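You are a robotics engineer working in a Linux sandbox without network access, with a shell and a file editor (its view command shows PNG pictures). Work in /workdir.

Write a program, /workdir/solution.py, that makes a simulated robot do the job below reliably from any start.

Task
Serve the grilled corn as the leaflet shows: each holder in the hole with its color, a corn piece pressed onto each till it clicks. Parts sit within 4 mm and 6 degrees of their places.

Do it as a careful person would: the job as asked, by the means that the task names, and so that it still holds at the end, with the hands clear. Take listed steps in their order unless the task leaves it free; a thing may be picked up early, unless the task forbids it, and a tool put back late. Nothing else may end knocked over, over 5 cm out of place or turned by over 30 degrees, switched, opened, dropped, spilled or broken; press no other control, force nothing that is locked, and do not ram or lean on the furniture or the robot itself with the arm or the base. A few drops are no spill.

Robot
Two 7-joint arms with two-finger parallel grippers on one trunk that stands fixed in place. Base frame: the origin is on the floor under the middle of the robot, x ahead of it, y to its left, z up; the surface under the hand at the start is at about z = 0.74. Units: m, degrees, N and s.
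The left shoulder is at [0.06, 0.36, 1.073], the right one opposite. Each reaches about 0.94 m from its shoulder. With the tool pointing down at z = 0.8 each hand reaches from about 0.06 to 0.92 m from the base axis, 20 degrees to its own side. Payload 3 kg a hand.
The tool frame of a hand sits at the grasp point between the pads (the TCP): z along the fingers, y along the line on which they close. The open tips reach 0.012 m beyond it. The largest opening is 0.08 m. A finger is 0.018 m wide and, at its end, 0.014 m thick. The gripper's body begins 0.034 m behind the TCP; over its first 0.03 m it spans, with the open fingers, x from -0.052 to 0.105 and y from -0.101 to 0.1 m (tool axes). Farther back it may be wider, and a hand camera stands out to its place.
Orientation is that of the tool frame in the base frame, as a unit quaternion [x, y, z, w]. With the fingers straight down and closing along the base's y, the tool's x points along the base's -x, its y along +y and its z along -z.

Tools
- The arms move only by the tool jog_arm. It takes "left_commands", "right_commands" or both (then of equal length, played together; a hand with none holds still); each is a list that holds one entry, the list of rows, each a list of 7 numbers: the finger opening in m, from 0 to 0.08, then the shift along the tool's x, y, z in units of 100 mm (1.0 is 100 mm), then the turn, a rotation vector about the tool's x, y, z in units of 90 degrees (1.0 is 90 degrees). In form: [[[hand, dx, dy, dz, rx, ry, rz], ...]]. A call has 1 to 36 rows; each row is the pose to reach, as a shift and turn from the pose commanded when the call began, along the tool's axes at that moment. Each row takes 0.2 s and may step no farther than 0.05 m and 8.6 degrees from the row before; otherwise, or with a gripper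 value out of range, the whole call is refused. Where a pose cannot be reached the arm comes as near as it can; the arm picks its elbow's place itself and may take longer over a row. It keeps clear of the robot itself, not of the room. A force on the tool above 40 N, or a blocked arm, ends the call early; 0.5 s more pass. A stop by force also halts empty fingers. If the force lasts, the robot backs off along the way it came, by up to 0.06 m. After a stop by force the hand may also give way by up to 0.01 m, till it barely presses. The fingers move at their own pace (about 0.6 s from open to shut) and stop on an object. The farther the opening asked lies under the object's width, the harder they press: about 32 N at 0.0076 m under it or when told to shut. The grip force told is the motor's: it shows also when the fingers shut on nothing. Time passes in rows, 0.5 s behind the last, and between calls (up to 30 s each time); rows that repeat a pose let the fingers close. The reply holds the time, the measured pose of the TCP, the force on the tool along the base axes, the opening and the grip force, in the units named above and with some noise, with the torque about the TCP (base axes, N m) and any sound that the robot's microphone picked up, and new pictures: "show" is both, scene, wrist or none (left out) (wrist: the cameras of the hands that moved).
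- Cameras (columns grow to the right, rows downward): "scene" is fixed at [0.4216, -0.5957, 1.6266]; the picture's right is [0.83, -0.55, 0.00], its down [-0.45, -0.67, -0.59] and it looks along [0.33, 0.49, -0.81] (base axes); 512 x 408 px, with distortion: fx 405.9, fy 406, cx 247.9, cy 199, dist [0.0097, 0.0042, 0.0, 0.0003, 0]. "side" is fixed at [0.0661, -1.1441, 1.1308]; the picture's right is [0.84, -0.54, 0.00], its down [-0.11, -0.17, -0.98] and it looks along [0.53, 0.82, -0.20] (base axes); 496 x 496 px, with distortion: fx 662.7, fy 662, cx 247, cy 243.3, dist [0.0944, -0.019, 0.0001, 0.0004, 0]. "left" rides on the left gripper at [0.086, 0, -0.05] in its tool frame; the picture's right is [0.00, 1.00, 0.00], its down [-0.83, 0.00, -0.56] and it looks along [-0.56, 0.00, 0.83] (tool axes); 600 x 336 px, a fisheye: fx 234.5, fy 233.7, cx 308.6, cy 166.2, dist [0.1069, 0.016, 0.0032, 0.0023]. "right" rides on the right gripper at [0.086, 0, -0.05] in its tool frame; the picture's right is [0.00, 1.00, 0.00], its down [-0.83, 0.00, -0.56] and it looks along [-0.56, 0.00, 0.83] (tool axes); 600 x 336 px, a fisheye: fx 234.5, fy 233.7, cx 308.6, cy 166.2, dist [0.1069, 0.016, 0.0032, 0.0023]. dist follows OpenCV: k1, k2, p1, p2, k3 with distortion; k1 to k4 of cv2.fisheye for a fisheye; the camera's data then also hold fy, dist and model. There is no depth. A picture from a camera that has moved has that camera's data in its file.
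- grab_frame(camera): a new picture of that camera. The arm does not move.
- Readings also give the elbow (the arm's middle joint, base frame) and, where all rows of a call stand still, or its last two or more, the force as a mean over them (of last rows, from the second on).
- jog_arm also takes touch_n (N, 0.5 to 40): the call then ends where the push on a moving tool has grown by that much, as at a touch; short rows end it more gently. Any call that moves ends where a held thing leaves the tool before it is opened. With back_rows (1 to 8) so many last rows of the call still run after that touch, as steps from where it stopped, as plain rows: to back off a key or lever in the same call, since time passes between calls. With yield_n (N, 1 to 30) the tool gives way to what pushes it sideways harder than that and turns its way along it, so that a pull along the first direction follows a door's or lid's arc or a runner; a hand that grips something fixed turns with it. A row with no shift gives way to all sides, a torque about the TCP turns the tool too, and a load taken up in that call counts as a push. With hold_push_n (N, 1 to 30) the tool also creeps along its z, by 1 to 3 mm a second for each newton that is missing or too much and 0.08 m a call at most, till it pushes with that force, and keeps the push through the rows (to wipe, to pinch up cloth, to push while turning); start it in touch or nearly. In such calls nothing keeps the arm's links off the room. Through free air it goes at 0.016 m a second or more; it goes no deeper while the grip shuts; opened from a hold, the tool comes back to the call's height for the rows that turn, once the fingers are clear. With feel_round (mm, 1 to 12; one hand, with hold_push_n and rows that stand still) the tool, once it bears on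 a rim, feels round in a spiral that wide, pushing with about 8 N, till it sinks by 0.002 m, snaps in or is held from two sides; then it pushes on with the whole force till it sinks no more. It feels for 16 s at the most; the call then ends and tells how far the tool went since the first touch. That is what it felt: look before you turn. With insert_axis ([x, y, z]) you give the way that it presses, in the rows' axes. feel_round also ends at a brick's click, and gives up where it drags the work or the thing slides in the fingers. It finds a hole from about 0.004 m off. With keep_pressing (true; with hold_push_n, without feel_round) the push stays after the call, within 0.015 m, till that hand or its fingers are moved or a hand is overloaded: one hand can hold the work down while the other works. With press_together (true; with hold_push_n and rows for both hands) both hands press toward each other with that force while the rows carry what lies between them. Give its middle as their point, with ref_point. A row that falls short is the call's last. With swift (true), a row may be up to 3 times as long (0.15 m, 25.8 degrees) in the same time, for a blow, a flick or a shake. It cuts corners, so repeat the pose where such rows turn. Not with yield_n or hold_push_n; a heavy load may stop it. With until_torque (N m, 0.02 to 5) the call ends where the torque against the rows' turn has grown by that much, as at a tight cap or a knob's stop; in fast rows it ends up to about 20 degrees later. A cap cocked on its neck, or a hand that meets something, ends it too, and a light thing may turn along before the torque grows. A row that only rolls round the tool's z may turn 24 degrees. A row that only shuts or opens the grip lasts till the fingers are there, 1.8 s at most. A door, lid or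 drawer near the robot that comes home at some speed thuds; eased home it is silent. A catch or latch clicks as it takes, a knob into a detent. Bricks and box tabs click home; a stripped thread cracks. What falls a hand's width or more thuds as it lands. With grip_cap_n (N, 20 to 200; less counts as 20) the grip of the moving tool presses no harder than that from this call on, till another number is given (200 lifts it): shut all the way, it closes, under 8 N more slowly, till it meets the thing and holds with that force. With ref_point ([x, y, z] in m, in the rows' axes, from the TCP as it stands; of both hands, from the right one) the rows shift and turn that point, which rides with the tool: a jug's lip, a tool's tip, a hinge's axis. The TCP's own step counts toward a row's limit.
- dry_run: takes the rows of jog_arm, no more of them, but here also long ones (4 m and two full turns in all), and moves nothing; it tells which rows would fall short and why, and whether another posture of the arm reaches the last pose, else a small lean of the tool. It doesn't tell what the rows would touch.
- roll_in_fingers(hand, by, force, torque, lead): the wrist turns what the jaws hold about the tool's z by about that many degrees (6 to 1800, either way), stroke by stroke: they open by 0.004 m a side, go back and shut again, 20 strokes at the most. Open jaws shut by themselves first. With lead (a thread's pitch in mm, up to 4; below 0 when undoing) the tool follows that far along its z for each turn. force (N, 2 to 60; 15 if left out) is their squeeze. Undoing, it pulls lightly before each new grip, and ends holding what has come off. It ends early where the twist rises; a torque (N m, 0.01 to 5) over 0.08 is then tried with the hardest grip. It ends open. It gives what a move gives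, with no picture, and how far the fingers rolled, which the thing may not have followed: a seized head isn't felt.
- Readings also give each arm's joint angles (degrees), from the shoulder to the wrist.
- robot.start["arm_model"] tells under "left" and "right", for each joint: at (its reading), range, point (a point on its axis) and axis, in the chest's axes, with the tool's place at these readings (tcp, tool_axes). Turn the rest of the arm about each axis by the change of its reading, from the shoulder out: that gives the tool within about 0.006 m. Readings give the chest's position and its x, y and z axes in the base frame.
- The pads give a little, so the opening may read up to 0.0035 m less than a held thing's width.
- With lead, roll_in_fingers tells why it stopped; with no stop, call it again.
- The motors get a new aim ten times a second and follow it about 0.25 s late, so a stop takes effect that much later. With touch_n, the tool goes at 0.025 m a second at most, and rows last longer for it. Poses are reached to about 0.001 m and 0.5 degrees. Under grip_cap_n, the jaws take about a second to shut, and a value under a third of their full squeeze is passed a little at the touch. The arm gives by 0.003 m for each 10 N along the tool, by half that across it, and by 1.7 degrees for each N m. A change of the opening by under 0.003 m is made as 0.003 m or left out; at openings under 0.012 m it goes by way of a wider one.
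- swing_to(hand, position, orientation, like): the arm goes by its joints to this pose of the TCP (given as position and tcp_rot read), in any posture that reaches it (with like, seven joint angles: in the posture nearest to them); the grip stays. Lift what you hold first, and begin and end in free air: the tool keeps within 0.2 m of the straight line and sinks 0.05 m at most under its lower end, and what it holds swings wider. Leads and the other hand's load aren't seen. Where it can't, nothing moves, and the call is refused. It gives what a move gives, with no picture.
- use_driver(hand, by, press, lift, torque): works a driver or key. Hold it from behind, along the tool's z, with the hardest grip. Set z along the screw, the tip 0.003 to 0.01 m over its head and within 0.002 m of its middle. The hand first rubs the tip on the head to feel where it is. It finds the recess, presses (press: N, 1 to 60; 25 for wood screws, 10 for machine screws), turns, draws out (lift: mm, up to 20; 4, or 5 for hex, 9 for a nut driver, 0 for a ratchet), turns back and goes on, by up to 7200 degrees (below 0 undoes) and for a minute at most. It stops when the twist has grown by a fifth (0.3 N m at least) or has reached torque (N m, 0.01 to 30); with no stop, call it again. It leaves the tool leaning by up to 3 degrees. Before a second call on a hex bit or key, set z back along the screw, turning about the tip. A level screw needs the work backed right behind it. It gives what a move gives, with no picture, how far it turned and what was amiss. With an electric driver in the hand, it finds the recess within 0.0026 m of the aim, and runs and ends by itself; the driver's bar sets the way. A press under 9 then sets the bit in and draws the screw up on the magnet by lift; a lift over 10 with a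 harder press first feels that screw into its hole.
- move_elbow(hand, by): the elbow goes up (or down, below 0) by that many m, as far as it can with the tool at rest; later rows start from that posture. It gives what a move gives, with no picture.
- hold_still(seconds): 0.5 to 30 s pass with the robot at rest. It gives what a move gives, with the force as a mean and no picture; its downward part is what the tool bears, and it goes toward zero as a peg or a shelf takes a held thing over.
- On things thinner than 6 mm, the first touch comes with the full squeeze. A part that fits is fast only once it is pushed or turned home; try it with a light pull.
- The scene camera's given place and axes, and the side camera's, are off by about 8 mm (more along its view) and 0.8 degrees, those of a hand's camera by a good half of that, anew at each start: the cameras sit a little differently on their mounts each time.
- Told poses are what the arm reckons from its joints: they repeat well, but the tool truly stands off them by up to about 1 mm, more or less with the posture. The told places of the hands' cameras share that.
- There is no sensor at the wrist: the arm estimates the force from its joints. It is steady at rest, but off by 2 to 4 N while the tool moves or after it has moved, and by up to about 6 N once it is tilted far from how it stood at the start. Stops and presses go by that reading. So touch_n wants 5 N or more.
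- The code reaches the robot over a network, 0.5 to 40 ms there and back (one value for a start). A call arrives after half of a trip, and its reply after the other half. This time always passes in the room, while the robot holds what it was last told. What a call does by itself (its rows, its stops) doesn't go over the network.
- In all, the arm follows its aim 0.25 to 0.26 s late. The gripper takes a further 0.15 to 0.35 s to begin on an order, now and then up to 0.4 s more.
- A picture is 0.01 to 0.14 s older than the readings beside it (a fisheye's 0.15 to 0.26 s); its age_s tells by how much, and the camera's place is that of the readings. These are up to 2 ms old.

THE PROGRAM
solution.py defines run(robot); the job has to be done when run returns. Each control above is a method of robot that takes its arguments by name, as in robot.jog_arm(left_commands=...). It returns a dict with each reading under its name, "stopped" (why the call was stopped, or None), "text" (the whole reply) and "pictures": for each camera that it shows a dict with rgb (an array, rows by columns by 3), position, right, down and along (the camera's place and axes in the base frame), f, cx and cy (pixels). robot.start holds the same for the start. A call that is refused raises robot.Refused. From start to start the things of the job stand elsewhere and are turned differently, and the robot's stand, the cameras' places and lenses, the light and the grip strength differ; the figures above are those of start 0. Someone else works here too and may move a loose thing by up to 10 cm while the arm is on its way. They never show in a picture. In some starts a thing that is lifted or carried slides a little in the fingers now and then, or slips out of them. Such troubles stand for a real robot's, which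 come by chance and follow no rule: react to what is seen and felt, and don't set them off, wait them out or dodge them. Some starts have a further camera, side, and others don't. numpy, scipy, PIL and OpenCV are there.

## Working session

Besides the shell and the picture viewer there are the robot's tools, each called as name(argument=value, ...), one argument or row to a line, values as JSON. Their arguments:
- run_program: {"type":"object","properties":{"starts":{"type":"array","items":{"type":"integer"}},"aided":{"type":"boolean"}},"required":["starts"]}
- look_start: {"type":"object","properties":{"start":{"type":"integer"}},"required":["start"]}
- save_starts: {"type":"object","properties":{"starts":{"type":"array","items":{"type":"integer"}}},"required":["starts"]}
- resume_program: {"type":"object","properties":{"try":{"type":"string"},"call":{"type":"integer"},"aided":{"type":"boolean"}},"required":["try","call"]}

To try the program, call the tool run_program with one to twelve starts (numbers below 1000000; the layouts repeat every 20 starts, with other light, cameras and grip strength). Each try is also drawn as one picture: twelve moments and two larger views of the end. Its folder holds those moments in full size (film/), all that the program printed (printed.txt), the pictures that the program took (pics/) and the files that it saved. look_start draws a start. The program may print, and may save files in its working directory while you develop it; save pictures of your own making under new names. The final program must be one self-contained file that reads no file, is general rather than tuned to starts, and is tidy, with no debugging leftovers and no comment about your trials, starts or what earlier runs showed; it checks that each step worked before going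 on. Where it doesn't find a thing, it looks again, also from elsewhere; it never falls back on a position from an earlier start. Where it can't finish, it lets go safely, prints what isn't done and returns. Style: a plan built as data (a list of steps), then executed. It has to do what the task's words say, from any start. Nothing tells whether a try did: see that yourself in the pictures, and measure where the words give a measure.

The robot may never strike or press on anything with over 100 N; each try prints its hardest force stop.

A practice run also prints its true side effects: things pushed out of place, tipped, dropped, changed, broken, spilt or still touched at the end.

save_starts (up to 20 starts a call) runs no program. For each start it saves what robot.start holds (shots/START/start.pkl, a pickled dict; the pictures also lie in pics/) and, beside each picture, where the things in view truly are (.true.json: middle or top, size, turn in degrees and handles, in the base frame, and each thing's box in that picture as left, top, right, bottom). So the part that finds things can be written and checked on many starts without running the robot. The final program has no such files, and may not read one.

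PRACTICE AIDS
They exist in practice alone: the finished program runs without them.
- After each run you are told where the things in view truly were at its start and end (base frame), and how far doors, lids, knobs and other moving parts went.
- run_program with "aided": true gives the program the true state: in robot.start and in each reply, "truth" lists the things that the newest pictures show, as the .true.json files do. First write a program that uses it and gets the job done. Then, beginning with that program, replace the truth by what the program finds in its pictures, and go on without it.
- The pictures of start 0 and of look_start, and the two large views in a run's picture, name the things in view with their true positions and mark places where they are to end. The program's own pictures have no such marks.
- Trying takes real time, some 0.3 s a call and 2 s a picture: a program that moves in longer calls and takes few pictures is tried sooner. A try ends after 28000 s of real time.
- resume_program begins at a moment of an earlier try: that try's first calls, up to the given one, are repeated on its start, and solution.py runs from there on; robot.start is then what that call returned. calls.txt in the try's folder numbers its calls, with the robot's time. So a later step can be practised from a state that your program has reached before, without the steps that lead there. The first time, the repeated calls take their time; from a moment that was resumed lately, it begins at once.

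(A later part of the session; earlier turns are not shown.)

```bash
cd /workdir; for s in 0 2; do echo "=== $s"; grep -vE "^ +(grilled|corn@)" runs/033_start$s/trace.txt | grep -vE "corn@" | cut -c1-170 | awk 'NR<=95'; done
```

```text
=== 0
   33 #21 cal left misfit 0.20 [ 1.4 -2.5 -1.5] [705.3 -49.6 787.6] 55.5 ('red', 'white', 'blue', 'green', 'purple') 1.37
   64 #40 cal right misfit 0.15 [-2.  -4.8 -5.4] [703.9 -49.9 787.3] 55.6 ('red', 'white', 'blue', 'green', 'purple') 1.53
   64 #40 stock [703.9 -49.9 787.3] 55.6 
            red@[649.7 356.3 801. ] sc 0.88 err [0.7 0.3 0. ] tilt 0/0 
            white@[775.1 241.5 801. ] sc 0.76 err [1.1 0.5 0. ] tilt 0/0 
            blue@[655.6 236.1 801. ] sc 0.92 err [1.6 0.1 0. ] tilt 0/0 
            green@[769.9 362.  801. ] sc 0.95 err [1.9 1.  0. ] tilt 0/0 
            purple@[713.2 298.9 801. ] sc 0.92 err [2.2 0.9 0. ] tilt 0/0 
   64 #40 TRANSFER left green lean -8 pick yaw 30 pitch -8 -> green [758.4 -14.5 812.3] 
   92 #46   sight green@[770.  361.8 801. ] sc 0.88 err [2.  0.8 0. ] tilt 0/0 shift [ 0.1 -0.2  0. ]
   96 #49   there green@[770.  361.9 801. ] sc 0.81 err [2.  0.9 0. ] tilt 0/0 [0. 0. 0.]
  100 #52   held green@[770.  361.2 841.5] sc 0.97 err [1.  1.2 0.5] tilt 0/0 dfoot [ 0.5 -0.  -0.4] dlean -0.4 NOM err [1.1 1.3 0.2] tilt 0/0 yaw 30
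  103 #54    !! DROP green [764.4 171.4 975.6]
  105 #55    !! ['heard: thud'] None [764.7 171.6 974.9]
  106 #56 PRINT deliver: dropped
  119 #62   seated green@[758.2 -14.6 812.3] sc 0.11 err [  57.2 -184.6   60.3] tilt 85/0 shift [-0.3 -0.1  0. ] 0.03
  142 #75 again [704.  -49.9 787.3] 55.6 
            red@[648.8 356.6 801. ] sc 0.74 err [-0.2  0.6  0. ] tilt 0/0 
            white@[774.1 241.6 801. ] sc 0.77 err [0.1 0.6 0. ] tilt 0/0 
            blue@[654.9 236.3 801. ] sc 0.91 err [0.9 0.3 0. ] tilt 0/0 
            green@[702.5 170.9 751.3] L-179 sc 0.87 err [ 1.5  0.9 -0.7] tilt 85/85 
            purple@[712.3 299.2 801. ] sc 0.94 err [1.3 1.2 0. ] tilt 0/0
  142 #75 PRINT fetch: no way was found to the green hole
  162 #81   seated green@[758.2 -14.6 812.3] sc 0.08 err [  57.2 -184.6   60.3] tilt 85/0 shift [-0.2 -0.1  0. ] 0.04
  193 #99 again [703.9 -49.9 787.3] 55.6 
            red@[649.9 356.7 801. ] sc 0.77 err [0.9 0.7 0. ] tilt 0/0 
            white@[773.5 241.6 801. ] sc 0.87 err [-0.5  0.6  0. ] tilt 0/0 
            blue@[655.  236.6 801. ] sc 0.90 err [1.  0.6 0. ] tilt 0/0 
            green@[702.4 170.9 751.3] L-179 sc 0.83 err [ 1.4  0.9 -0.7] tilt 85/85 
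            purple@[712.8 298.9 801. ] sc 0.80 err [1.8 0.9 0. ] tilt 0/0
  193 #99 PRINT fetch: no way was found to the green hole
  216 #106   seated green@[758.4 -14.7 812.3] sc 0.09 err [  57.4 -184.7   60.3] tilt 85/0 shift [-0.2 -0.2  0. ] 0.04
  242 #120 again [704.1 -49.9 787.3] 55.6 
            red@[649.5 356.5 801. ] sc 0.85 err [0.5 0.5 0. ] tilt 0/0 
            white@[774.7 241.9 801. ] sc 0.84 err [0.7 0.9 0. ] tilt 0/0 
            blue@[655.2 236.4 801. ] sc 0.91 err [1.2 0.4 0. ] tilt 0/0 
            green@[703.4 170.7 751.3] L-178 sc 0.88 err [ 2.4  0.7 -0.7] tilt 85/85 
            purple@[712.4 299.2 801. ] sc 0.93 err [1.4 1.2 0. ] tilt 0/0
  242 #120 PRINT fetch: no way was found to the green hole
  264 #127   seated green@[758.4 -14.5 812.3] sc 0.09 err [  57.4 -184.5   60.3] tilt 85/0 shift [-0.2 -0.1  0. ] 0.03
  292 #144 again [704.1 -49.8 787.3] 55.6 
            red@[648.2 357.  801. ] sc 0.75 err [-0.8  1.   0. ] tilt 0/0 
            white@[774.2 241.9 801. ] sc 0.79 err [0.2 0.9 0. ] tilt 0/0 
            blue@[654.9 236.6 801. ] sc 0.90 err [0.9 0.6 0. ] tilt 0/0 
            green@[702.8 170.9 751.3] L-178 sc 0.89 err [ 1.8  0.9 -0.7] tilt 85/85 
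            purple@[712.4 299.3 801. ] sc 0.94 err [1.4 1.3 0. ] tilt 0/0
  292 #144 PRINT fetch: no way was found to the green hole
  310 #149   seated green@[757.9 -14.9 812.3] sc 0.10 err [  56.9 -184.9   60.3] tilt 85/0 shift [-0.6 -0.3  0. ] 0.03
  340 #165 again [704.  -50.  787.3] 55.6 
            red@[649.9 356.9 801. ] sc 0.84 err [0.9 0.9 0. ] tilt 0/0 
            white@[773.4 241.1 801. ] sc 0.87 err [-0.6  0.1  0. ] tilt 0/0 
            blue@[655.1 236.4 801. ] sc 0.89 err [1.1 0.4 0. ] tilt 0/0 
            green@[702.5 170.8 751.3] L-179 sc 0.83 err [ 1.5  0.8 -0.7] tilt 85/85 
            purple@[713.  298.9 801. ] sc 0.78 err [2.  0.9 0. ] tilt 0/0
  340 #165 PRINT fetch: no way was found to the green hole
  366 #172   seated green@[758.1 -14.5 812.3] sc 0.10 err [  57.1 -184.5   60.3] tilt 85/0 shift [-0.5  0.   0. ] 0.04
  391 #186 again [704.1 -50.  787.3] 55.6 
            red@[649.6 356.4 801. ] sc 0.84 err [0.6 0.4 0. ] tilt 0/0 
            white@[774.3 242.  801. ] sc 0.80 err [0.3 1.  0. ] tilt 0/0 
            blue@[655.2 236.5 801. ] sc 0.91 err [1.2 0.5 0. ] tilt 0/0 
            green@[702.9 170.7 751.3] L-178 sc 0.83 err [ 1.9  0.7 -0.7] tilt 85/85 
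            purple@[712.6 299.1 801. ] sc 0.93 err [1.6 1.1 0. ] tilt 0/0
  391 #186 PRINT fetch: no way was found to the green hole
  391 #186 TRANSFER left white lean -8 pick yaw -24 pitch -8 -> white [ 690.9 -113.6  812.3] 
  410 #190   sight white@[776.1 240.9 801. ] sc 0.68 err [ 2.1 -0.1  0. ] tilt 0/0 shift [ 1.8 -1.1  0. ]
  414 #193   there white@[778.5 240.2 801. ] sc 0.41 err [ 4.5 -0.8  0. ] tilt 0/0 [ 2.4 -0.7  0. ]
  418 #196   held white@[775.7 240.9 840.9] sc 0.64 err [ 2.7 -0.1 -0.1] tilt 0/0 dfoot [ 0.5  0.3 -0.2] dlean -0.4 NOM err [ 2.6 -0.4 -0.2] tilt 0/0 yaw -24
  424 #199    !! DROP white [722.   18.1 900.9]
  426 #201 PRINT deliver: dropped
  442 #208   seated white@[ 690.5 -113.2  812.3] sc 0.45 err [  29.5 -236.2   60.3] tilt 85/0 shift [-0.5  0.5  0. ] 0.00
  469 #224 again [704.2 -50.  787.3] 55.7 
            red@[647.8 357.  801. ] sc 0.69 err [-1.2  1.   0. ] tilt 0/0 
            white@[662.1 123.4 753.7] L165 sc 0.87 err [1.1 0.4 1.7] tilt 85/86 
            blue@[655.1 236.6 801. ] sc 0.90 err [1.1 0.6 0. ] tilt 0/0 
            green@[702.8 170.8 751.3] L-179 sc 0.86 err [ 1.8  0.8 -0.7] tilt 85/85 
            purple@[712.4 299.1 801. ] sc 0.94 err [1.4 1.1 0. ] tilt 0/0
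  469 #224 TRANSFER left white lean 90 pick yaw -15 pitch 4 -> None [579.   90.  751.3] lying
  504 #228   sight white@[662.1 123.8 753.7] L165 sc 0.77 err [1.1 0.8 1.7] tilt 85/86 shift [0.  0.4 0. ]
  509 #231   there white@[662.1 123.8 753.7] L165 sc 0.77 err [1.1 0.8 1.7] tilt 85/86 [0. 0. 0.]
  522 #242   setdown [0.3 0.2 2.5] [0.1, 0.5, 0.0] (True,)
  525 #244 TRANSFER right white lean 65 pick yaw 0 pitch -20 -> None [ 480. -120.  797.] 
  542 #250   sight white@[582.3  87.3 751.3] L-179 sc 0.75 err [ 3.3 -0.7 -0.7] tilt 85/85 shift [ 3.3 -2.7  0. ]
  547 #253   there white@[582.3  87.3 751.3] L-179 sc 0.75 err [ 3.3 -0.7 -0.7] tilt 85/85 [0. 0. 0.]
  563 #265   setdown [-0.2  0.6 -3.2] [1.6, 0.4, -2.1] (True,)
  566 #267 TRANSFER right white lean 0 pick yaw 30 pitch 0 -> white [ 691.  -113.7  812.3] 
  572 #271   sight white@[ 481.4 -118.9  797. ] sc 0.66 err [1.4 0.1 0. ] tilt 0/0 shift [1.4 1.1 0. ]
  576 #274   there white@[ 481.9 -118.4  797. ] sc 0.75 err [1.9 0.6 0. ] tilt 0/0 [0.5 0.5 0. ]
  580 #277   held white@[ 481.7 -119.4  837.4] sc 0.88 err [ 0.7 -0.4  0.4] tilt 0/0 dfoot [ 0.5 -0.1 -0.4] dlean -0.3 NOM err [ 0.7 -0.2  0. ] tilt 0/0 yaw 30
  583 #280   held white@[ 691.4 -114.2  898.6] sc 0.79 err [ 0.4 -0.2  0.6] tilt 0/0 dfoot [ 0.7  0.1 -0.4] dlean -0.5 NOM err [ 0.6 -0.2  0.2] tilt 0/0 yaw 21
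  583 #280   mark white@[ 690.4 -113.3  787.3] sc 1.00 err [1.3 0.1 0.3] shift [-0.6  0.3  0. ]
  594 #287   insert [0.4 0.3 0.1] [0.3, 0.0, 0.2] ()
  598 #290   seated white@[ 690.6 -113.6  812.3] sc 0.78 err [ 0.6 -0.6  0.3] tilt 0/0 shift [-0.4  0.   0. ] 0.56
  598 #290 TRANSFER left purple lean 0 pick yaw -5 pitch 0 -> purple [751.2  63.2 812.3] 
  610 #296   sight purple@[712.5 299.  801. ] sc 0.83 err [1.5 1.  0. ] tilt 0/0 shift [ 0.1 -0.1  0. ]
  614 #299   there purple@[713.7 298.9 801. ] sc 0.50 err [2.7 0.9 0. ] tilt 0/0 [ 1.2 -0.   0. ]
=== 2
   33 #22 cal left misfit 0.26 [-2.8 -3.8  4.5] [618.3  -8.8 787.7] 191.2 ('red', 'white', 'blue', 'green', 'purple') 1.26
   64 #40 cal right misfit 0.18 [-1.8  4.4 -1. ] [618.6  -8.8 786.9] 190.6 ('red', 'white', 'blue', 'green', 'purple') 1.45
   64 #40 stock [618.6  -8.8 786.9] 190.6 
            red@[616.6 398.8 801. ] sc 0.92 err [ 0.6 -1.2  0. ] tilt 0/0 
            white@[732.6 274.7 801. ] sc 0.89 err [ 0.6 -1.3  0. ] tilt 0/0 
            blue@[612.7 279.2 801. ] sc 0.89 err [ 0.7 -0.8  0. ] tilt 0/0 
            green@[736.6 395.1 801. ] sc 0.91 err [ 0.6 -0.9  0. ] tilt 0/0 
            purple@[674.6 336.6 801. ] sc 0.90 err [ 0.6 -1.4  0. ] tilt 0/0 
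   64 #40 TRANSFER left red lean 0 pick yaw 4 pitch 0 -> red [741.2 -11.3 811.9] 
   88 #45   sight red@[616. 399. 801.] sc 0.77 err [ 0. -1.  0.] tilt 0/0 shift [-0.6  0.2  0. ]
   93 #48   there red@[616.4 398.9 801. ] sc 0.50 err [ 0.4 -1.1  0. ] tilt 0/0 [ 0.4 -0.1  0. ]
   96 #51   held red@[615.4 398.4 839.6] sc 0.96 err [-0.6 -0.6 -0.4] tilt 0/0 dfoot [ 0.2 -0.7 -0.4] dlean -0.2 NOM err [-0.6  0.1 -0.8] tilt 0/0 yaw 4
   99 #53    !! DROP red [656.4 265.9 975.8]
  100 #54    !! ['heard: thud, thud'] None [655.9 265.4 975.7]
  101 #55 PRINT deliver: dropped
  115 #62   seated red@[740.7 -11.5 811.9] sc -0.06 err [  19.7 -135.5   60.9] tilt 85/0 shift [-0.5  0.   0. ] 0.57
  142 #76 again [618.6  -9.  786.9] 190.6 
            red@[721.7 122.7 751.3] L-110 sc 0.91 err [ 0.7 -1.3  0.3] tilt 85/85 
            white@[733.1 274.8 801. ] sc 0.86 err [ 1.1 -1.2  0. ] tilt 0/0 
            blue@[613.2 278.3 801. ] sc 0.91 err [ 1.2 -0.7  0. ] tilt 0/0 
            green@[737.8 394.3 801. ] sc 0.91 err [ 1.8 -1.7  0. ] tilt 0/0 
            purple@[675.5 336.7 801. ] sc 0.93 err [ 1.5 -1.3  0. ] tilt 0/0
  142 #76 PRINT fetch: no way was found to the red hole
  162 #82   seated red@[740.7 -11.7 811.9] sc -0.05 err [  19.7 -135.7   60.9] tilt 85/0 shift [-0.5 -0.2  0. ] 0.56
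  190 #95 again [618.6  -9.  786.9] 190.6 
            red@[721.9 122.5 751.3] L-110 sc 0.89 err [ 0.9 -1.5  0.3] tilt 85/85 
            white@[732.6 274.2 801. ] sc 0.87 err [ 0.6 -1.8  0. ] tilt 0/0 
            blue@[613.6 278.6 801. ] sc 0.94 err [ 1.6 -0.4  0. ] tilt 0/0 
            green@[737.9 394.8 801. ] sc 0.90 err [ 1.9 -1.2  0. ] tilt 0/0 
            purple@[674.4 336.5 801. ] sc 0.92 err [ 0.4 -1.5  0. ] tilt 0/0
  190 #95 PRINT fetch: no way was found to the red hole
  211 #101   seated red@[740.6 -11.5 811.9] sc -0.05 err [  19.6 -135.5   60.9] tilt 85/0 shift [-0.5  0.   0. ] 0.45
  241 #119 again [618.5  -9.  786.9] 190.6 
            red@[721.9 122.7 751.3] L-110 sc 0.87 err [ 0.9 -1.3  0.3] tilt 85/85 
            white@[733.  274.3 801. ] sc 0.91 err [ 1.  -1.7  0. ] tilt 0/0 
            blue@[613.2 278.3 801. ] sc 0.91 err [ 1.2 -0.7  0. ] tilt 0/0 
            green@[738.  395.3 801. ] sc 0.90 err [ 2.  -0.7  0. ] tilt 0/0 
            purple@[674.9 336.4 801. ] sc 0.91 err [ 0.9 -1.6  0. ] tilt 0/0
  241 #119 PRINT fetch: no way was found to the red hole
  262 #126   seated red@[740.4 -11.7 811.9] sc -0.06 err [  19.4 -135.7   60.9] tilt 85/0 shift [-0.5 -0.2  0. ] 0.53
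  290 #142 again [618.3  -9.1 786.9] 190.6 
            red@[721.9 122.5 751.3] L-110 sc 0.93 err [ 0.9 -1.5  0.3] tilt 85/85 
            white@[733.2 274.8 801. ] sc 0.86 err [ 1.2 -1.2  0. ] tilt 0/0 
            blue@[613.  278.3 801. ] sc 0.92 err [ 1.  -0.7  0. ] tilt 0/0 
            green@[737.7 394.2 801. ] sc 0.92 err [ 1.7 -1.8  0. ] tilt 0/0 
            purple@[675.3 336.6 801. ] sc 0.93 err [ 1.3 -1.4  0. ] tilt 0/0
  290 #142 PRINT fetch: no way was found to the red hole
  314 #148   seated red@[740.6 -11.4 811.9] sc -0.06 err [  19.6 -135.4   60.9] tilt 85/0 shift [-0.5 -0.   0. ] 0.44
  344 #163 again [618.6  -8.9 786.9] 190.6 
            red@[722.1 122.7 751.3] L-110 sc 0.92 err [ 1.1 -1.3  0.3] tilt 85/85 
            white@[732.5 274.3 801. ] sc 0.88 err [ 0.5 -1.7  0. ] tilt 0/0 
            blue@[613.5 278.6 801. ] sc 0.94 err [ 1.5 -0.4  0. ] tilt 0/0 
            green@[737.6 394.8 801. ] sc 0.89 err [ 1.6 -1.2  0. ] tilt 0/0 
            purple@[674.2 336.7 801. ] sc 0.92 err [ 0.2 -1.3  0. ] tilt 0/0
  344 #163 PRINT fetch: no way was found to the red hole
  370 #170   seated red@[740.6 -11.6 811.9] sc -0.05 err [  19.6 -135.6   60.9] tilt 85/0 shift [-0.5 -0.2  0. ] 0.59
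  398 #187 again [618.6  -9.  786.9] 190.6 
            red@[722.  122.2 751.3] L-110 sc 0.88 err [ 1.  -1.8  0.3] tilt 85/85 
            white@[733.  274.4 801. ] sc 0.91 err [ 1.  -1.6  0. ] tilt 0/0 
            blue@[613.2 278.3 801. ] sc 0.91 err [ 1.2 -0.7  0. ] tilt 0/0 
            green@[738.  395.4 801. ] sc 0.89 err [ 2.  -0.6  0. ] tilt 0/0 
            purple@[674.8 336.5 801. ] sc 0.91 err [ 0.8 -1.5  0. ] tilt 0/0
  398 #187 PRINT fetch: no way was found to the red hole
  398 #187 TRANSFER left white lean 0 pick yaw -7 pitch 0 -> white [672.9  26.7 811.9] 
  414 #191   sight white@[731.5 274.7 801. ] sc 0.80 err [-0.5 -1.3  0. ] tilt 0/0 shift [-1.5  0.3  0. ]
  418 #194   there white@[734.2 274.5 801. ] sc 0.16 err [ 2.2 -1.5  0. ] tilt 0/0 [ 2.7 -0.2  0. ]
  422 #197   held white@[731.  274.2 841.7] sc 0.90 err [-1.  -0.8  0.7] tilt 0/0 dfoot [-0.1 -0.5 -0.4] dlean -0.0 NOM err [-1.1 -0.3  0.3] tilt 0/0 yaw -8
  425 #199    !! DROP white [687.6  89.  974.6]
  427 #200    !! ['heard: thud, thud, thud'] None [687.5  89.  974.3]
  428 #201 PRINT deliver: dropped
  435 #205   seated white@[671.8  27.5 811.9] sc 0.24 err [ 28.8 -66.5  59.9] tilt 85/0 shift [-0.5  0.2  0. ] 0.00
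  576 #254 again [618.3  -8.9 786.9] 191.2 
            red@[761.1 146.  751.3] L-136 sc 0.87 err [ 1.1 -1.  -0.7] tilt 85/85 
            blue@[612.6 278.4 801. ] sc 0.92 err [ 0.6 -0.6  0. ] tilt 0/0 
            green@[736.2 394.8 801. ] sc 0.91 err [ 0.2 -0.2  0. ] tilt 0/0 
            purple@[674.1 336.7 801. ] sc 0.92 err [ 0.1 -0.3  0. ] tilt 0/0
  576 #254 TRANSFER left blue lean 0 pick yaw -8 pitch 0 -> blue [623.1 -33.4 811.9] 
  616 #260   sight blue@[612.2 278.  801. ] sc 0.79 err [ 0.2 -1.   0. ] tilt 0/0 shift [-0.4 -0.4  0. ]
  622 #264   there blue@[611.9 278.3 801. ] sc 0.52 err [-0.1 -0.7  0. ] tilt 0/0 [-0.4  0.3  0. ]
  625 #267   held blue@[611.7 277.9 840.9] sc 0.95 err [-0.3 -1.1 -0.1] tilt 0/0 dfoot [ 0.3 -0.9  0.1] dlean -0.2 NOM err [-0.  -0.2  0. ] tilt 0/0 yaw -8
  629 #270    !! DROP blue [615.3 156.7 899.9]
  632 #272 PRINT deliver: dropped
  646 #279   seated blue@[623.3 -33.8 811.9] sc 0.24 err [  35.3 -199.8   59.9] tilt 85/0 shift [ 0.2 -0.   0. ] 0.00
  783 #324 again [618.5  -9.1 786.9] 190.6 
            red@[761.3 145.6 751.3] L-136 sc 0.88 err [ 1.3 -1.4 -0.7] tilt 85/85 
            blue@[588.9 164.9 751.3] L161 sc 0.92 err [ 0.9 -1.1 -0.7] tilt 85/85 
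            green@[737.2 394.5 801. ] sc 0.91 err [ 1.2 -0.5  0. ] tilt 0/0 
            purple@[674.5 336.5 801. ] sc 0.92 err [ 0.5 -0.5  0. ] tilt 0/0
  783 #324 TRANSFER left blue lean 65 pick yaw -19 pitch -20 -> None [540. 180. 797.] 
  819 #328   sight blue@[588.6 165.4 751.3] L161 sc 0.84 err [ 0.6 -0.6 -0.7] tilt 85/85 shift [-0.3  0.5  0. ]
  824 #331   there blue@[588.6 165.4 751.3] L161 sc 0.84 err [ 0.6 -0.6 -0.7] tilt 85/85 [0. 0. 0.]
  839 #342   setdown [ 0.9 -0.6  0.4] [2.7, -0.5, 0.5] (True,)
  842 #344 TRANSFER left blue lean 0 pick yaw -21 pitch 0 -> blue [623.1 -33.7 811.9] 
  848 #349   sight blue@[541.2 178.9 797. ] sc 0.80 err [ 0.2 -1.1  0. ] tilt 0/0 shift [ 1.2 -1.1  0. ]
  853 #352   there blue@[541.9 179.1 797. ] sc 0.60 err [ 0.9 -0.9  0. ] tilt 0/0 [0.7 0.2 0. ]
```

View /workdir/runs/033_start2/film.png

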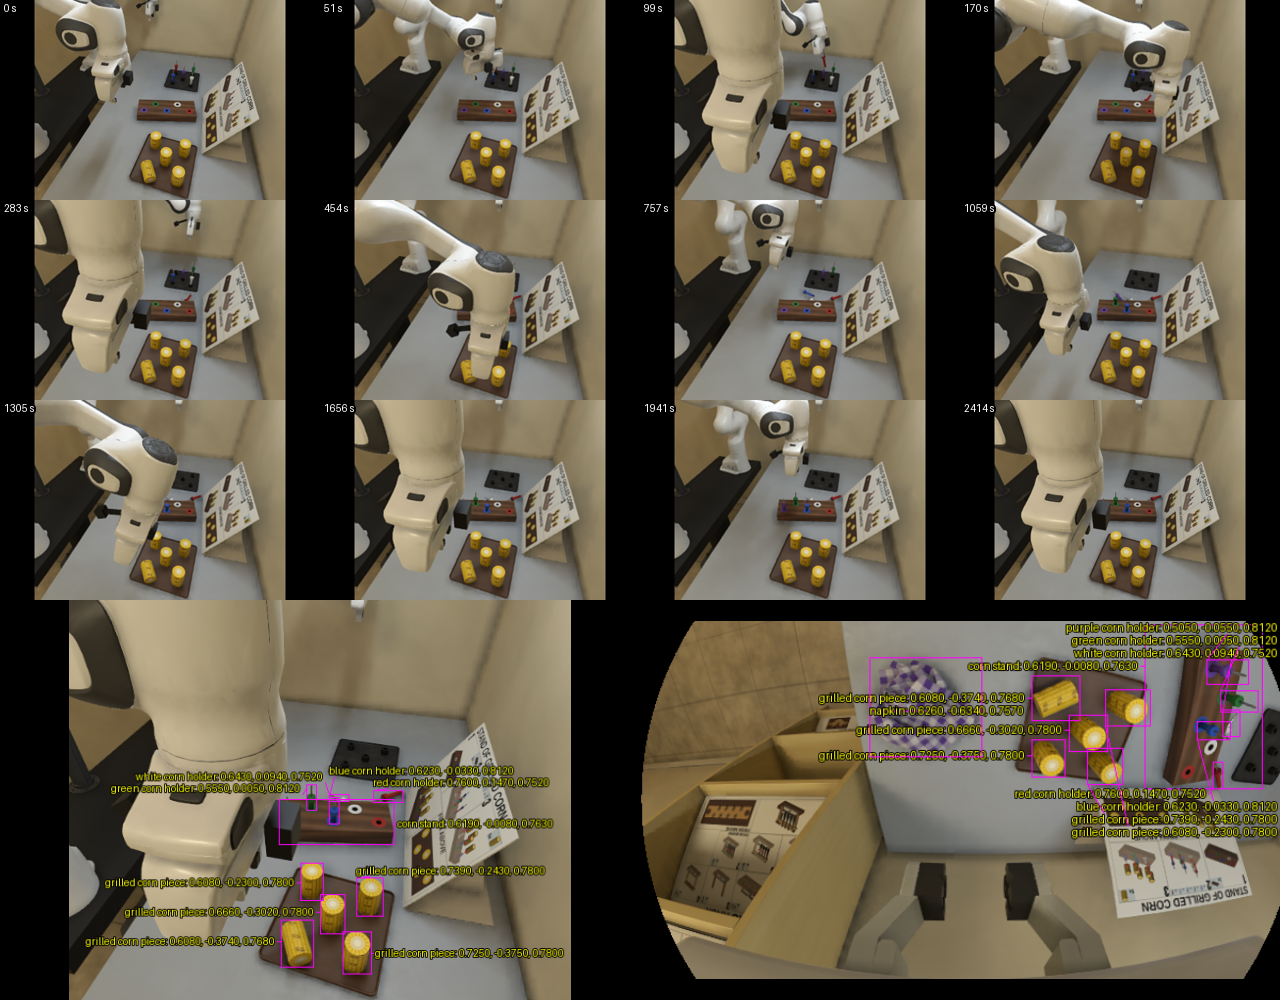

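```bash
cd /workdir; f() { grep -vE "corn@|seated" runs/033_start$1/trace.txt | grep -vE "^ +[a-z]+@\[[^]]*801\. *\]" | cut -c1-150 | uniq -f2 ; }; echo == 0; f 0 | awk '$2 ~ /^#/ {n=substr($2,2)+0} n>=420' | head -60; echo == 5; f 5 | awk '$2 ~ /^#/ {n=substr($2,2)+0} n>=40' | grep -iE "white" | head -50
```

```text
== 0
  827 #421   insert [ 0.3  0.4 -0.6] [0.1, 0.2, 2.3] ()
  830 #424 TRANSFER right green lean 65 pick yaw 2 pitch -20 -> None [480. -30. 797.] 
  844 #429   sight green@[703.4 170.8 751.3] L-178 sc 0.52 err [ 2.4  0.8 -0.7] tilt 85/85 shift [ 0.7 -0.2  0. ]
  850 #433   there green@[703.4 170.8 751.3] L-178 sc 0.52 err [ 2.4  0.8 -0.7] tilt 85/85 [0. 0. 0.]
  851 #434 PRINT fetch: the green part is not between the fingers
  887 #453 again [704.  -50.1 787.3] 55.6 
            green@[703.  170.7 751.3] L-178 sc 0.88 err [ 2.   0.7 -0.7] tilt 85/85
  887 #453 TRANSFER right green lean 65 pick yaw 2 pitch -20 -> None [480. -30. 797.] 
  910 #459   sight green@[703.5 170.8 751.3] L-178 sc 0.55 err [ 2.5  0.8 -0.7] tilt 85/85 shift [0.6 0.1 0. ]
  915 #462   there green@[703.5 170.8 751.3] L-178 sc 0.55 err [ 2.5  0.8 -0.7] tilt 85/85 [0. 0. 0.]
  916 #464 PRINT fetch: the green part is not between the fingers
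  953 #486 again [704.2 -50.1 787.3] 55.6 
            green@[703.  170.9 751.3] L-179 sc 0.88 err [ 2.   0.9 -0.7] tilt 85/85
  953 #486 TRANSFER right green lean 65 pick yaw 1 pitch -20 -> None [480. -30. 797.] 
  974 #490   sight green@[704.  170.7 751.3] L-179 sc 0.53 err [ 3.   0.7 -0.7] tilt 85/85 shift [ 1.1 -0.3  0. ]
  979 #493   there green@[704.  170.7 751.3] L-179 sc 0.53 err [ 3.   0.7 -0.7] tilt 85/85 [0. 0. 0.]
  980 #494 PRINT fetch: the green part is not between the fingers
 1018 #514 again [704.  -50.  787.3] 55.7 
            green@[702.7 170.8 751.3] L-179 sc 0.87 err [ 1.7  0.8 -0.7] tilt 85/85
 1018 #514 TRANSFER right green lean 65 pick yaw 1 pitch -20 -> None [480. -30. 797.] 
 1042 #520   sight green@[703.3 170.6 751.3] L-179 sc 0.59 err [ 2.3  0.6 -0.7] tilt 85/85 shift [ 0.6 -0.2  0. ]
 1047 #523   there green@[703.3 170.6 751.3] L-179 sc 0.59 err [ 2.3  0.6 -0.7] tilt 85/85 [0. 0. 0.]
 1048 #524 PRINT fetch: the green part is not between the fingers
 1085 #543 again [703.9 -49.9 787.3] 55.6 
            green@[703.1 170.5 751.3] L-178 sc 0.87 err [ 2.1  0.5 -0.7] tilt 85/85
 1085 #543 TRANSFER right green lean 65 pick yaw 2 pitch -20 -> None [480. -30. 797.] 
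 1108 #549   sight green@[703.2 170.7 751.3] L-178 sc 0.52 err [ 2.2  0.7 -0.7] tilt 85/85 shift [0.1 0.2 0. ]
 1112 #552   there green@[703.2 170.7 751.3] L-178 sc 0.52 err [ 2.2  0.7 -0.7] tilt 85/85 [0. 0. 0.]
 1114 #553 PRINT fetch: the green part is not between the fingers
 1150 #573 again [704.  -49.9 787.3] 55.6 
            green@[702.7 170.8 751.3] L-179 sc 0.88 err [ 1.7  0.8 -0.7] tilt 85/85
 1150 #573 TRANSFER right green lean 65 pick yaw 1 pitch -20 -> None [480. -30. 797.] 
 1167 #577   sight green@[703.2 170.4 751.3] L-179 sc 0.56 err [ 2.2  0.4 -0.7] tilt 85/85 shift [ 0.5 -0.4  0. ]
 1172 #580   there green@[703.2 170.4 751.3] L-179 sc 0.56 err [ 2.2  0.4 -0.7] tilt 85/85 [0. 0. 0.]
 1173 #581 PRINT fetch: the green part is not between the fingers
 1212 #603 again [703.9 -50.  787.3] 55.6 
            green@[702.5 170.9 751.3] L-179 sc 0.88 err [ 1.5  0.9 -0.7] tilt 85/85
 1212 #603 TRANSFER left green lean 90 pick yaw 1 pitch 5 -> None [570.  141.  751.3] lying
 1236 #608   sight green@[703.9 171.1 751.3] L-179 sc 0.85 err [ 2.9  1.1 -0.7] tilt 85/85 shift [1.4 0.1 0. ]
 1240 #611   there green@[703.9 171.1 751.3] L-179 sc 0.85 err [ 2.9  1.1 -0.7] tilt 85/85 [0. 0. 0.]
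 1258 #624   setdown [ 0.3  0.5 -0.4] [-1.1, 0.2, 1.4] (True,)
 1260 #626 TRANSFER left green lean 65 pick yaw -90 pitch -20 -> None [510. 120. 797.] 
 1268 #629   sight green@[569.  141.3 751.3] L90 sc 0.76 err [ 2.  -0.7 -0.7] tilt 85/85 shift [-1.   0.3  0. ]
 1272 #632   there green@[569.  141.3 751.3] L90 sc 0.76 err [ 2.  -0.7 -0.7] tilt 85/85 [0. 0. 0.]
 1290 #645   setdown [-0.1 -0.3 -0.6] [1.2, 0.2, 4.4] (True,)
 1292 #647 TRANSFER right green lean 0 pick yaw 47 pitch 0 -> green [758.4 -14.6 812.3] 
 1305 #652   sight green@[511.  120.3 797. ] sc 0.74 err [1.  0.3 0. ] tilt 0/0 shift [1.  0.3 0. ]
 1310 #655   there green@[510.8 120.4 797. ] sc 0.85 err [0.8 0.4 0. ] tilt 0/0 [-0.2  0.1  0. ]
 1313 #658   held green@[511.4 120.5 837.4] sc 0.79 err [1.4 0.5 0.4] tilt 0/1 dfoot [-1.6 -0.1 -0.2] dlean 0.9 NOM err [0.9 0.1 0.2] tilt 0/0 yaw 47
 1318 #662   held green@[758.4 -15.1 897.9] sc 0.97 err [ 1.4 -0.1 -0.1] tilt 0/0 dfoot [-0.2 -0.2 -0.6] dlean 0.0 NOM err [ 1.1 -0.1 -0.7] tilt 0/0 y
 1318 #662   mark green@[758.6 -14.8 787.3] sc 1.00 err [0.7 0.4 0.3] shift [ 0.2 -0.2  0. ]
 1329 #669   insert [0.1 0.2 0.2] [1.4, 0.9, 1.0] ()
 1338 #674 PRINT 5 holders in
 1338 #674 cpu 287
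== 5
   64 #40 cal right misfit 0.23 [-2.3  0.7 -5.3] [699.2  26.7 787.4] 144.0 ('red', 'white', 'blue', 'green', 'purple') 1.31
  274 #150 TRANSFER left white lean 0 pick yaw -7 pitch 0 -> white [762.3  11.8 812.4] 
  286 #156   sight white@[809.2 272.1 801. ] sc 0.74 err [-1.8  0.1  0. ] tilt 0/0 shift [ 0.8 -1.   0. ]
  291 #159   there white@[811.6 271.9 801. ] sc 0.28 err [ 0.6 -0.1  0. ] tilt 0/0 [ 2.4 -0.2  0. ]
  294 #162   held white@[809.6 273.4 840.7] sc 0.59 err [-1.4  0.4 -0.3] tilt 0/1 dfoot [-1.   1.   0.2] dlean 0.7 NOM err [-1.8 -0.6 -0.1] tilt 0/0 y
  298 #165    !! DROP white [794.2 187.9 900.3]
            white@[772.2 191.2 757.3] L169 sc 0.83 err [-3.8 -1.8  5.3] tilt 85/83 
  395 #204 TRANSFER left white lean 90 pick yaw -11 pitch 7 -> None [579.  -60.  751.3] lying
  431 #209   sight white@[770.9 193.2 757.3] L168 sc 0.61 err [-5.1  0.2  5.3] tilt 85/83 shift [-1.4  2.1  0. ]
  436 #212   there white@[770.9 193.2 757.3] L168 sc 0.61 err [-5.1  0.2  5.3] tilt 85/83 [0. 0. 0.]
  437 #213 PRINT fetch: the fingers closed to 0.0000 m on the white part
            white@[814.4 179.8 751.7] L-16 sc 0.80 err [ 37.4 -12.2  -0.3] tilt 85/101 
  530 #249 PRINT fetch: no way was found to the white hole
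            white@[772.4 190.4 757.2] L170 sc 0.84 err [-4.6 -1.6  5.2] tilt 85/83 
  598 #271 TRANSFER left white lean 90 pick yaw -10 pitch 7 -> None [579.  -60.  751.3] lying
  640 #278   sight white@[771.1 193.1 757.2] L167 sc 0.63 err [-5.9  1.1  5.2] tilt 85/83 shift [-1.3  2.7  0. ]
  644 #281   there white@[771.1 193.1 757.2] L167 sc 0.63 err [-5.9  1.1  5.2] tilt 85/83 [0. 0. 0.]
  646 #282 PRINT fetch: the fingers closed to 0.0000 m on the white part
            white@[814.8 185.6 750.3] L-11 sc 0.84 err [36.8 -9.4 -1.7] tilt 85/104 
  739 #318 PRINT fetch: no way was found to the white hole
            white@[774.2 193.1 756.8] L171 sc 0.83 err [-3.8 -1.9  4.8] tilt 85/83 
  807 #340 TRANSFER left white lean 90 pick yaw -9 pitch 7 -> None [579.  -60.  751.3] lying
  849 #347   sight white@[772.9 195.2 756.8] L169 sc 0.59 err [-5.1  0.2  4.8] tilt 85/83 shift [-1.2  2.   0. ]
  854 #350   there white@[772.9 195.2 756.8] L169 sc 0.59 err [-5.1  0.2  4.8] tilt 85/83 [0. 0. 0.]
  855 #351 PRINT fetch: the fingers closed to 0.0000 m on the white part
            white@[816.9 182.3 751.2] L-18 sc 0.78 err [ 37.9 -13.7  -0.8] tilt 85/102 
  891 #372 PRINT fetch: no way was found to the white hole
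 1299 #560 PRINT fetch: no white part is in sight
            white@[816.7 179.4 751.5] L-5 sc 0.80 err [37.7 -6.6 -0.5] tilt 85/103
 1338 #582 PRINT fetch: no way was found to the white hole
```

```bash
cd /workdir; f() { grep -vE "corn@|seated" runs/033_start$1/trace.txt | grep -vE "^ +[a-z]+@\[[^]]*801\. *\]" | cut -c1-150 | uniq -f2 ; }; echo == 3; f 3 | grep -E "white|red" | head -40; echo == 4; f 4 | grep -B6 -A10 "slid in"
```

```text
== 3
   32 #21 cal left misfit 0.12 [0.4 2.7 3.3] [622.4  31.8 787.1] 77.4 ('red', 'white', 'blue', 'green', 'purple') 1.36
   61 #39 cal right misfit 0.16 [ 3.7 -1.6 -3.1] [622.9  32.1 787.9] 77.6 ('red', 'white', 'blue', 'green', 'purple') 1.34
   61 #39 TRANSFER left white lean 0 pick yaw -4 pitch 0 -> white [634.5 -31.9 812.9] 
   88 #44   sight white@[713.1 313.6 801. ] sc 0.83 err [-0.9  0.6  0. ] tilt 0/0 shift [-0.5 -0.4  0. ]
   94 #49   there white@[713.6 313.4 801. ] sc 0.47 err [-0.4  0.4  0. ] tilt 0/0 [ 0.5 -0.2  0. ]
   97 #52   held white@[713.  314.5 841.5] sc 0.60 err [-1.   0.5  0.5] tilt 0/0 dfoot [ 0.2  0.3 -0.5] dlean -0.1 NOM err [-1.   0.3 -0. ] tilt 0/0 y
  101 #55    !! DROP white [665.8 109.8 899.5]
            white@[637.9 121.2 800.7] L159 sc 0.88 err [-1.1  0.2  1.7] tilt 85/84 
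  142 #78 TRANSFER left white lean 65 pick yaw -21 pitch -19 -> None [510. 120. 797.] 
  175 #82   sight white@[638.  120.8 800.7] L158 sc 0.78 err [-1.  -0.2  1.7] tilt 85/84 shift [ 0.1 -0.4  0. ]
  180 #85   there white@[638.  120.8 800.7] L158 sc 0.78 err [-1.  -0.2  1.7] tilt 85/84 [0. 0. 0.]
  199 #99 TRANSFER left white lean 0 pick yaw -28 pitch 0 -> white [634.6 -32.  812.9] 
  204 #103   sight white@[515.4 130.4 797. ] sc 0.54 err [30.4 -7.6 45. ] tilt 85/0 shift [ 5.4 10.4  0. ]
  204 #103 PRINT fetch: the white part is no longer where it was
            white@[484.4 138.8 751.3] L146 sc 0.89 err [-0.6  0.8 -0.7] tilt 85/85 
  250 #128 TRANSFER left white lean 90 pick yaw -34 pitch 5 -> None [450.  111.  751.3] lying
  284 #131   sight white@[484.3 138.2 751.3] L146 sc 0.69 err [-0.7  0.2 -0.7] tilt 85/85 shift [-0.1 -0.6  0. ]
  289 #134   there white@[484.3 138.2 751.3] L146 sc 0.69 err [-0.7  0.2 -0.7] tilt 85/85 [0. 0. 0.]
  305 #147 TRANSFER left white lean 65 pick yaw -90 pitch -20 -> None [480.  90. 797.] 
  311 #150   sight white@[449.9 109.7 751.3] L90 sc 0.84 err [-1.1 -0.3  0.3] tilt 85/85 shift [-0.1 -1.4  0. ]
  316 #153   there white@[449.9 109.7 751.3] L90 sc 0.84 err [-1.1 -0.3  0.3] tilt 85/85 [0. 0. 0.]
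  336 #168 TRANSFER left white lean 0 pick yaw -33 pitch 0 -> white [634.6 -32.  812.9] 
  341 #172   sight white@[478.9  89.6 797. ] sc 0.71 err [-1.1 -0.4  0. ] tilt 0/0 shift [-1.1 -0.4  0. ]
  346 #175   there white@[479.4  89.7 797. ] sc 0.77 err [-0.6 -0.3  0. ] tilt 0/0 [0.5 0.  0. ]
  349 #178   held white@[478.7  90.5 837.1] sc 0.84 err [-0.3  0.5  0.1] tilt 0/1 dfoot [ 0.2 -0.2 -0.1] dlean -0.2 NOM err [-0.1  0.6  0. ] tilt 0/0 
  352 #181   held white@[634.6 -31.3 897.8] sc 0.89 err [-0.4  0.7 -0.2] tilt 0/0 dfoot [ 0.5 -0.2 -0.1] dlean -0.4 NOM err [-0.2  0.8 -0.2] tilt 0/0 
  352 #181   mark white@[633.6 -32.2 787.9] sc 1.00 err [-0.2  0.9  0.9] shift [-1.  -0.2  0. ]
  367 #191 TRANSFER left red lean 0 pick yaw 5 pitch 0 -> red [572.9 -79.9 812.9] 
  373 #194   sight red@[567.8 400.9 801. ] sc 0.78 err [-1.2  0.9  0. ] tilt 0/0 shift [ 0.7 -0.9  0. ]
  379 #199   there red@[568.  400.7 801. ] sc 0.51 err [-1.   0.7  0. ] tilt 0/0 [ 0.2 -0.1  0. ]
  382 #202   held red@[567.5 401.1 840.8] sc 0.96 err [-1.5  0.1 -0.2] tilt 0/1 dfoot [ 0.9  0.2 -0.1] dlean -0.6 NOM err [-1.1 -0.  -0.3] tilt 0/0 ya
  386 #204    !! DROP red [571.1 210.8 985.2]
            red@[652.8 200.5 751.8] L-7 sc 0.58 err [-1.2  0.5 -0.2] tilt 85/88 
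  463 #243 PRINT fetch: no way was found to the red hole
            red@[653.2 200.9 751.3] L-7 sc 0.60 err [-0.8  0.9 -0.7] tilt 85/85 
  522 #261 PRINT fetch: no way was found to the red hole
            red@[653.  200.3 751.3] L-8 sc 0.59 err [-1.   0.3 -0.7] tilt 85/85 
  664 #316 PRINT fetch: no way was found to the red hole
            red@[653.  200.6 751.3] L-8 sc 0.58 err [-1.   0.6 -0.7] tilt 85/85 
  817 #368 PRINT fetch: no way was found to the red hole
== 4
  603 #337   setdown [-0.2  0.5 -1.1] [-0.9, -2.7, 2.4] (True,)
  606 #339 TRANSFER right red lean 0 pick yaw 31 pitch 0 -> red [ 558.2 -210.2  812.2] 
  611 #343   sight red@[509.9 -89.  797. ] sc 0.82 err [-0.1 -0.   0. ] tilt 0/0 shift [-0.1  1.   0. ]
  617 #348   there red@[510.3 -88.8 797. ] sc 0.64 err [0.3 0.2 0. ] tilt 0/0 [0.4 0.2 0. ]
  620 #351   held red@[512.9 -86.8 809.3] sc 0.89 err [ 3.9  2.2 -3.7] tilt 0/3 dfoot [-7.3  0.6 27.3] dlean 3.3 NOM err [ 0.7 -0.5 23.7] tilt 0/0 yaw
  624 #352   setdown [ 0.2  0.5 23. ] [0.2, -0.9, 0.7] (True,)
  626 #354 PRINT fetch: the part slid in the fingers and was put back
  659 #372 again [ 680.6 -203.6  787.2] 14.8 
            red@[509.  -88.7 797. ] sc 0.82 err [-0.   0.3  0. ] tilt 0/0
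  659 #372 TRANSFER right red lean 0 pick yaw 31 pitch 0 -> red [ 558.2 -210.2  812.2] 
  675 #377   sight red@[509.4 -88.7 797. ] sc 0.81 err [0.4 0.3 0. ] tilt 0/0 shift [ 0.5 -0.1  0. ]
  680 #380   there red@[509.5 -88.7 797. ] sc 0.72 err [0.5 0.3 0. ] tilt 0/0 [0.1 0.1 0. ]
  683 #383   held red@[509.8 -89.1 837.8] sc 0.94 err [ 0.8 -0.1 -0.2] tilt 0/0 dfoot [-0.4 -0.1 -0.3] dlean 0.1 NOM err [ 0.5 -0.1 -0.5] tilt 0/0 yaw
  688 #387   held red@[ 558.9 -210.2  897.2] sc 0.93 err [ 0.9 -0.2  0.2] tilt 0/0 dfoot [-0.2 -0.7  0. ] dlean 0.1 NOM err [0.5 0.4 0.2] tilt 0/0 yaw
  688 #387   mark red@[ 558.5 -210.5  787.2] sc 1.00 err [-0.1 -0.6  0.2] shift [ 0.2 -0.3  0. ]
  698 #394   insert [ 0.5 -0.4 -0.3] [0.1, -1.3, 0.2] ()
  706 #399 PRINT 5 holders in
```

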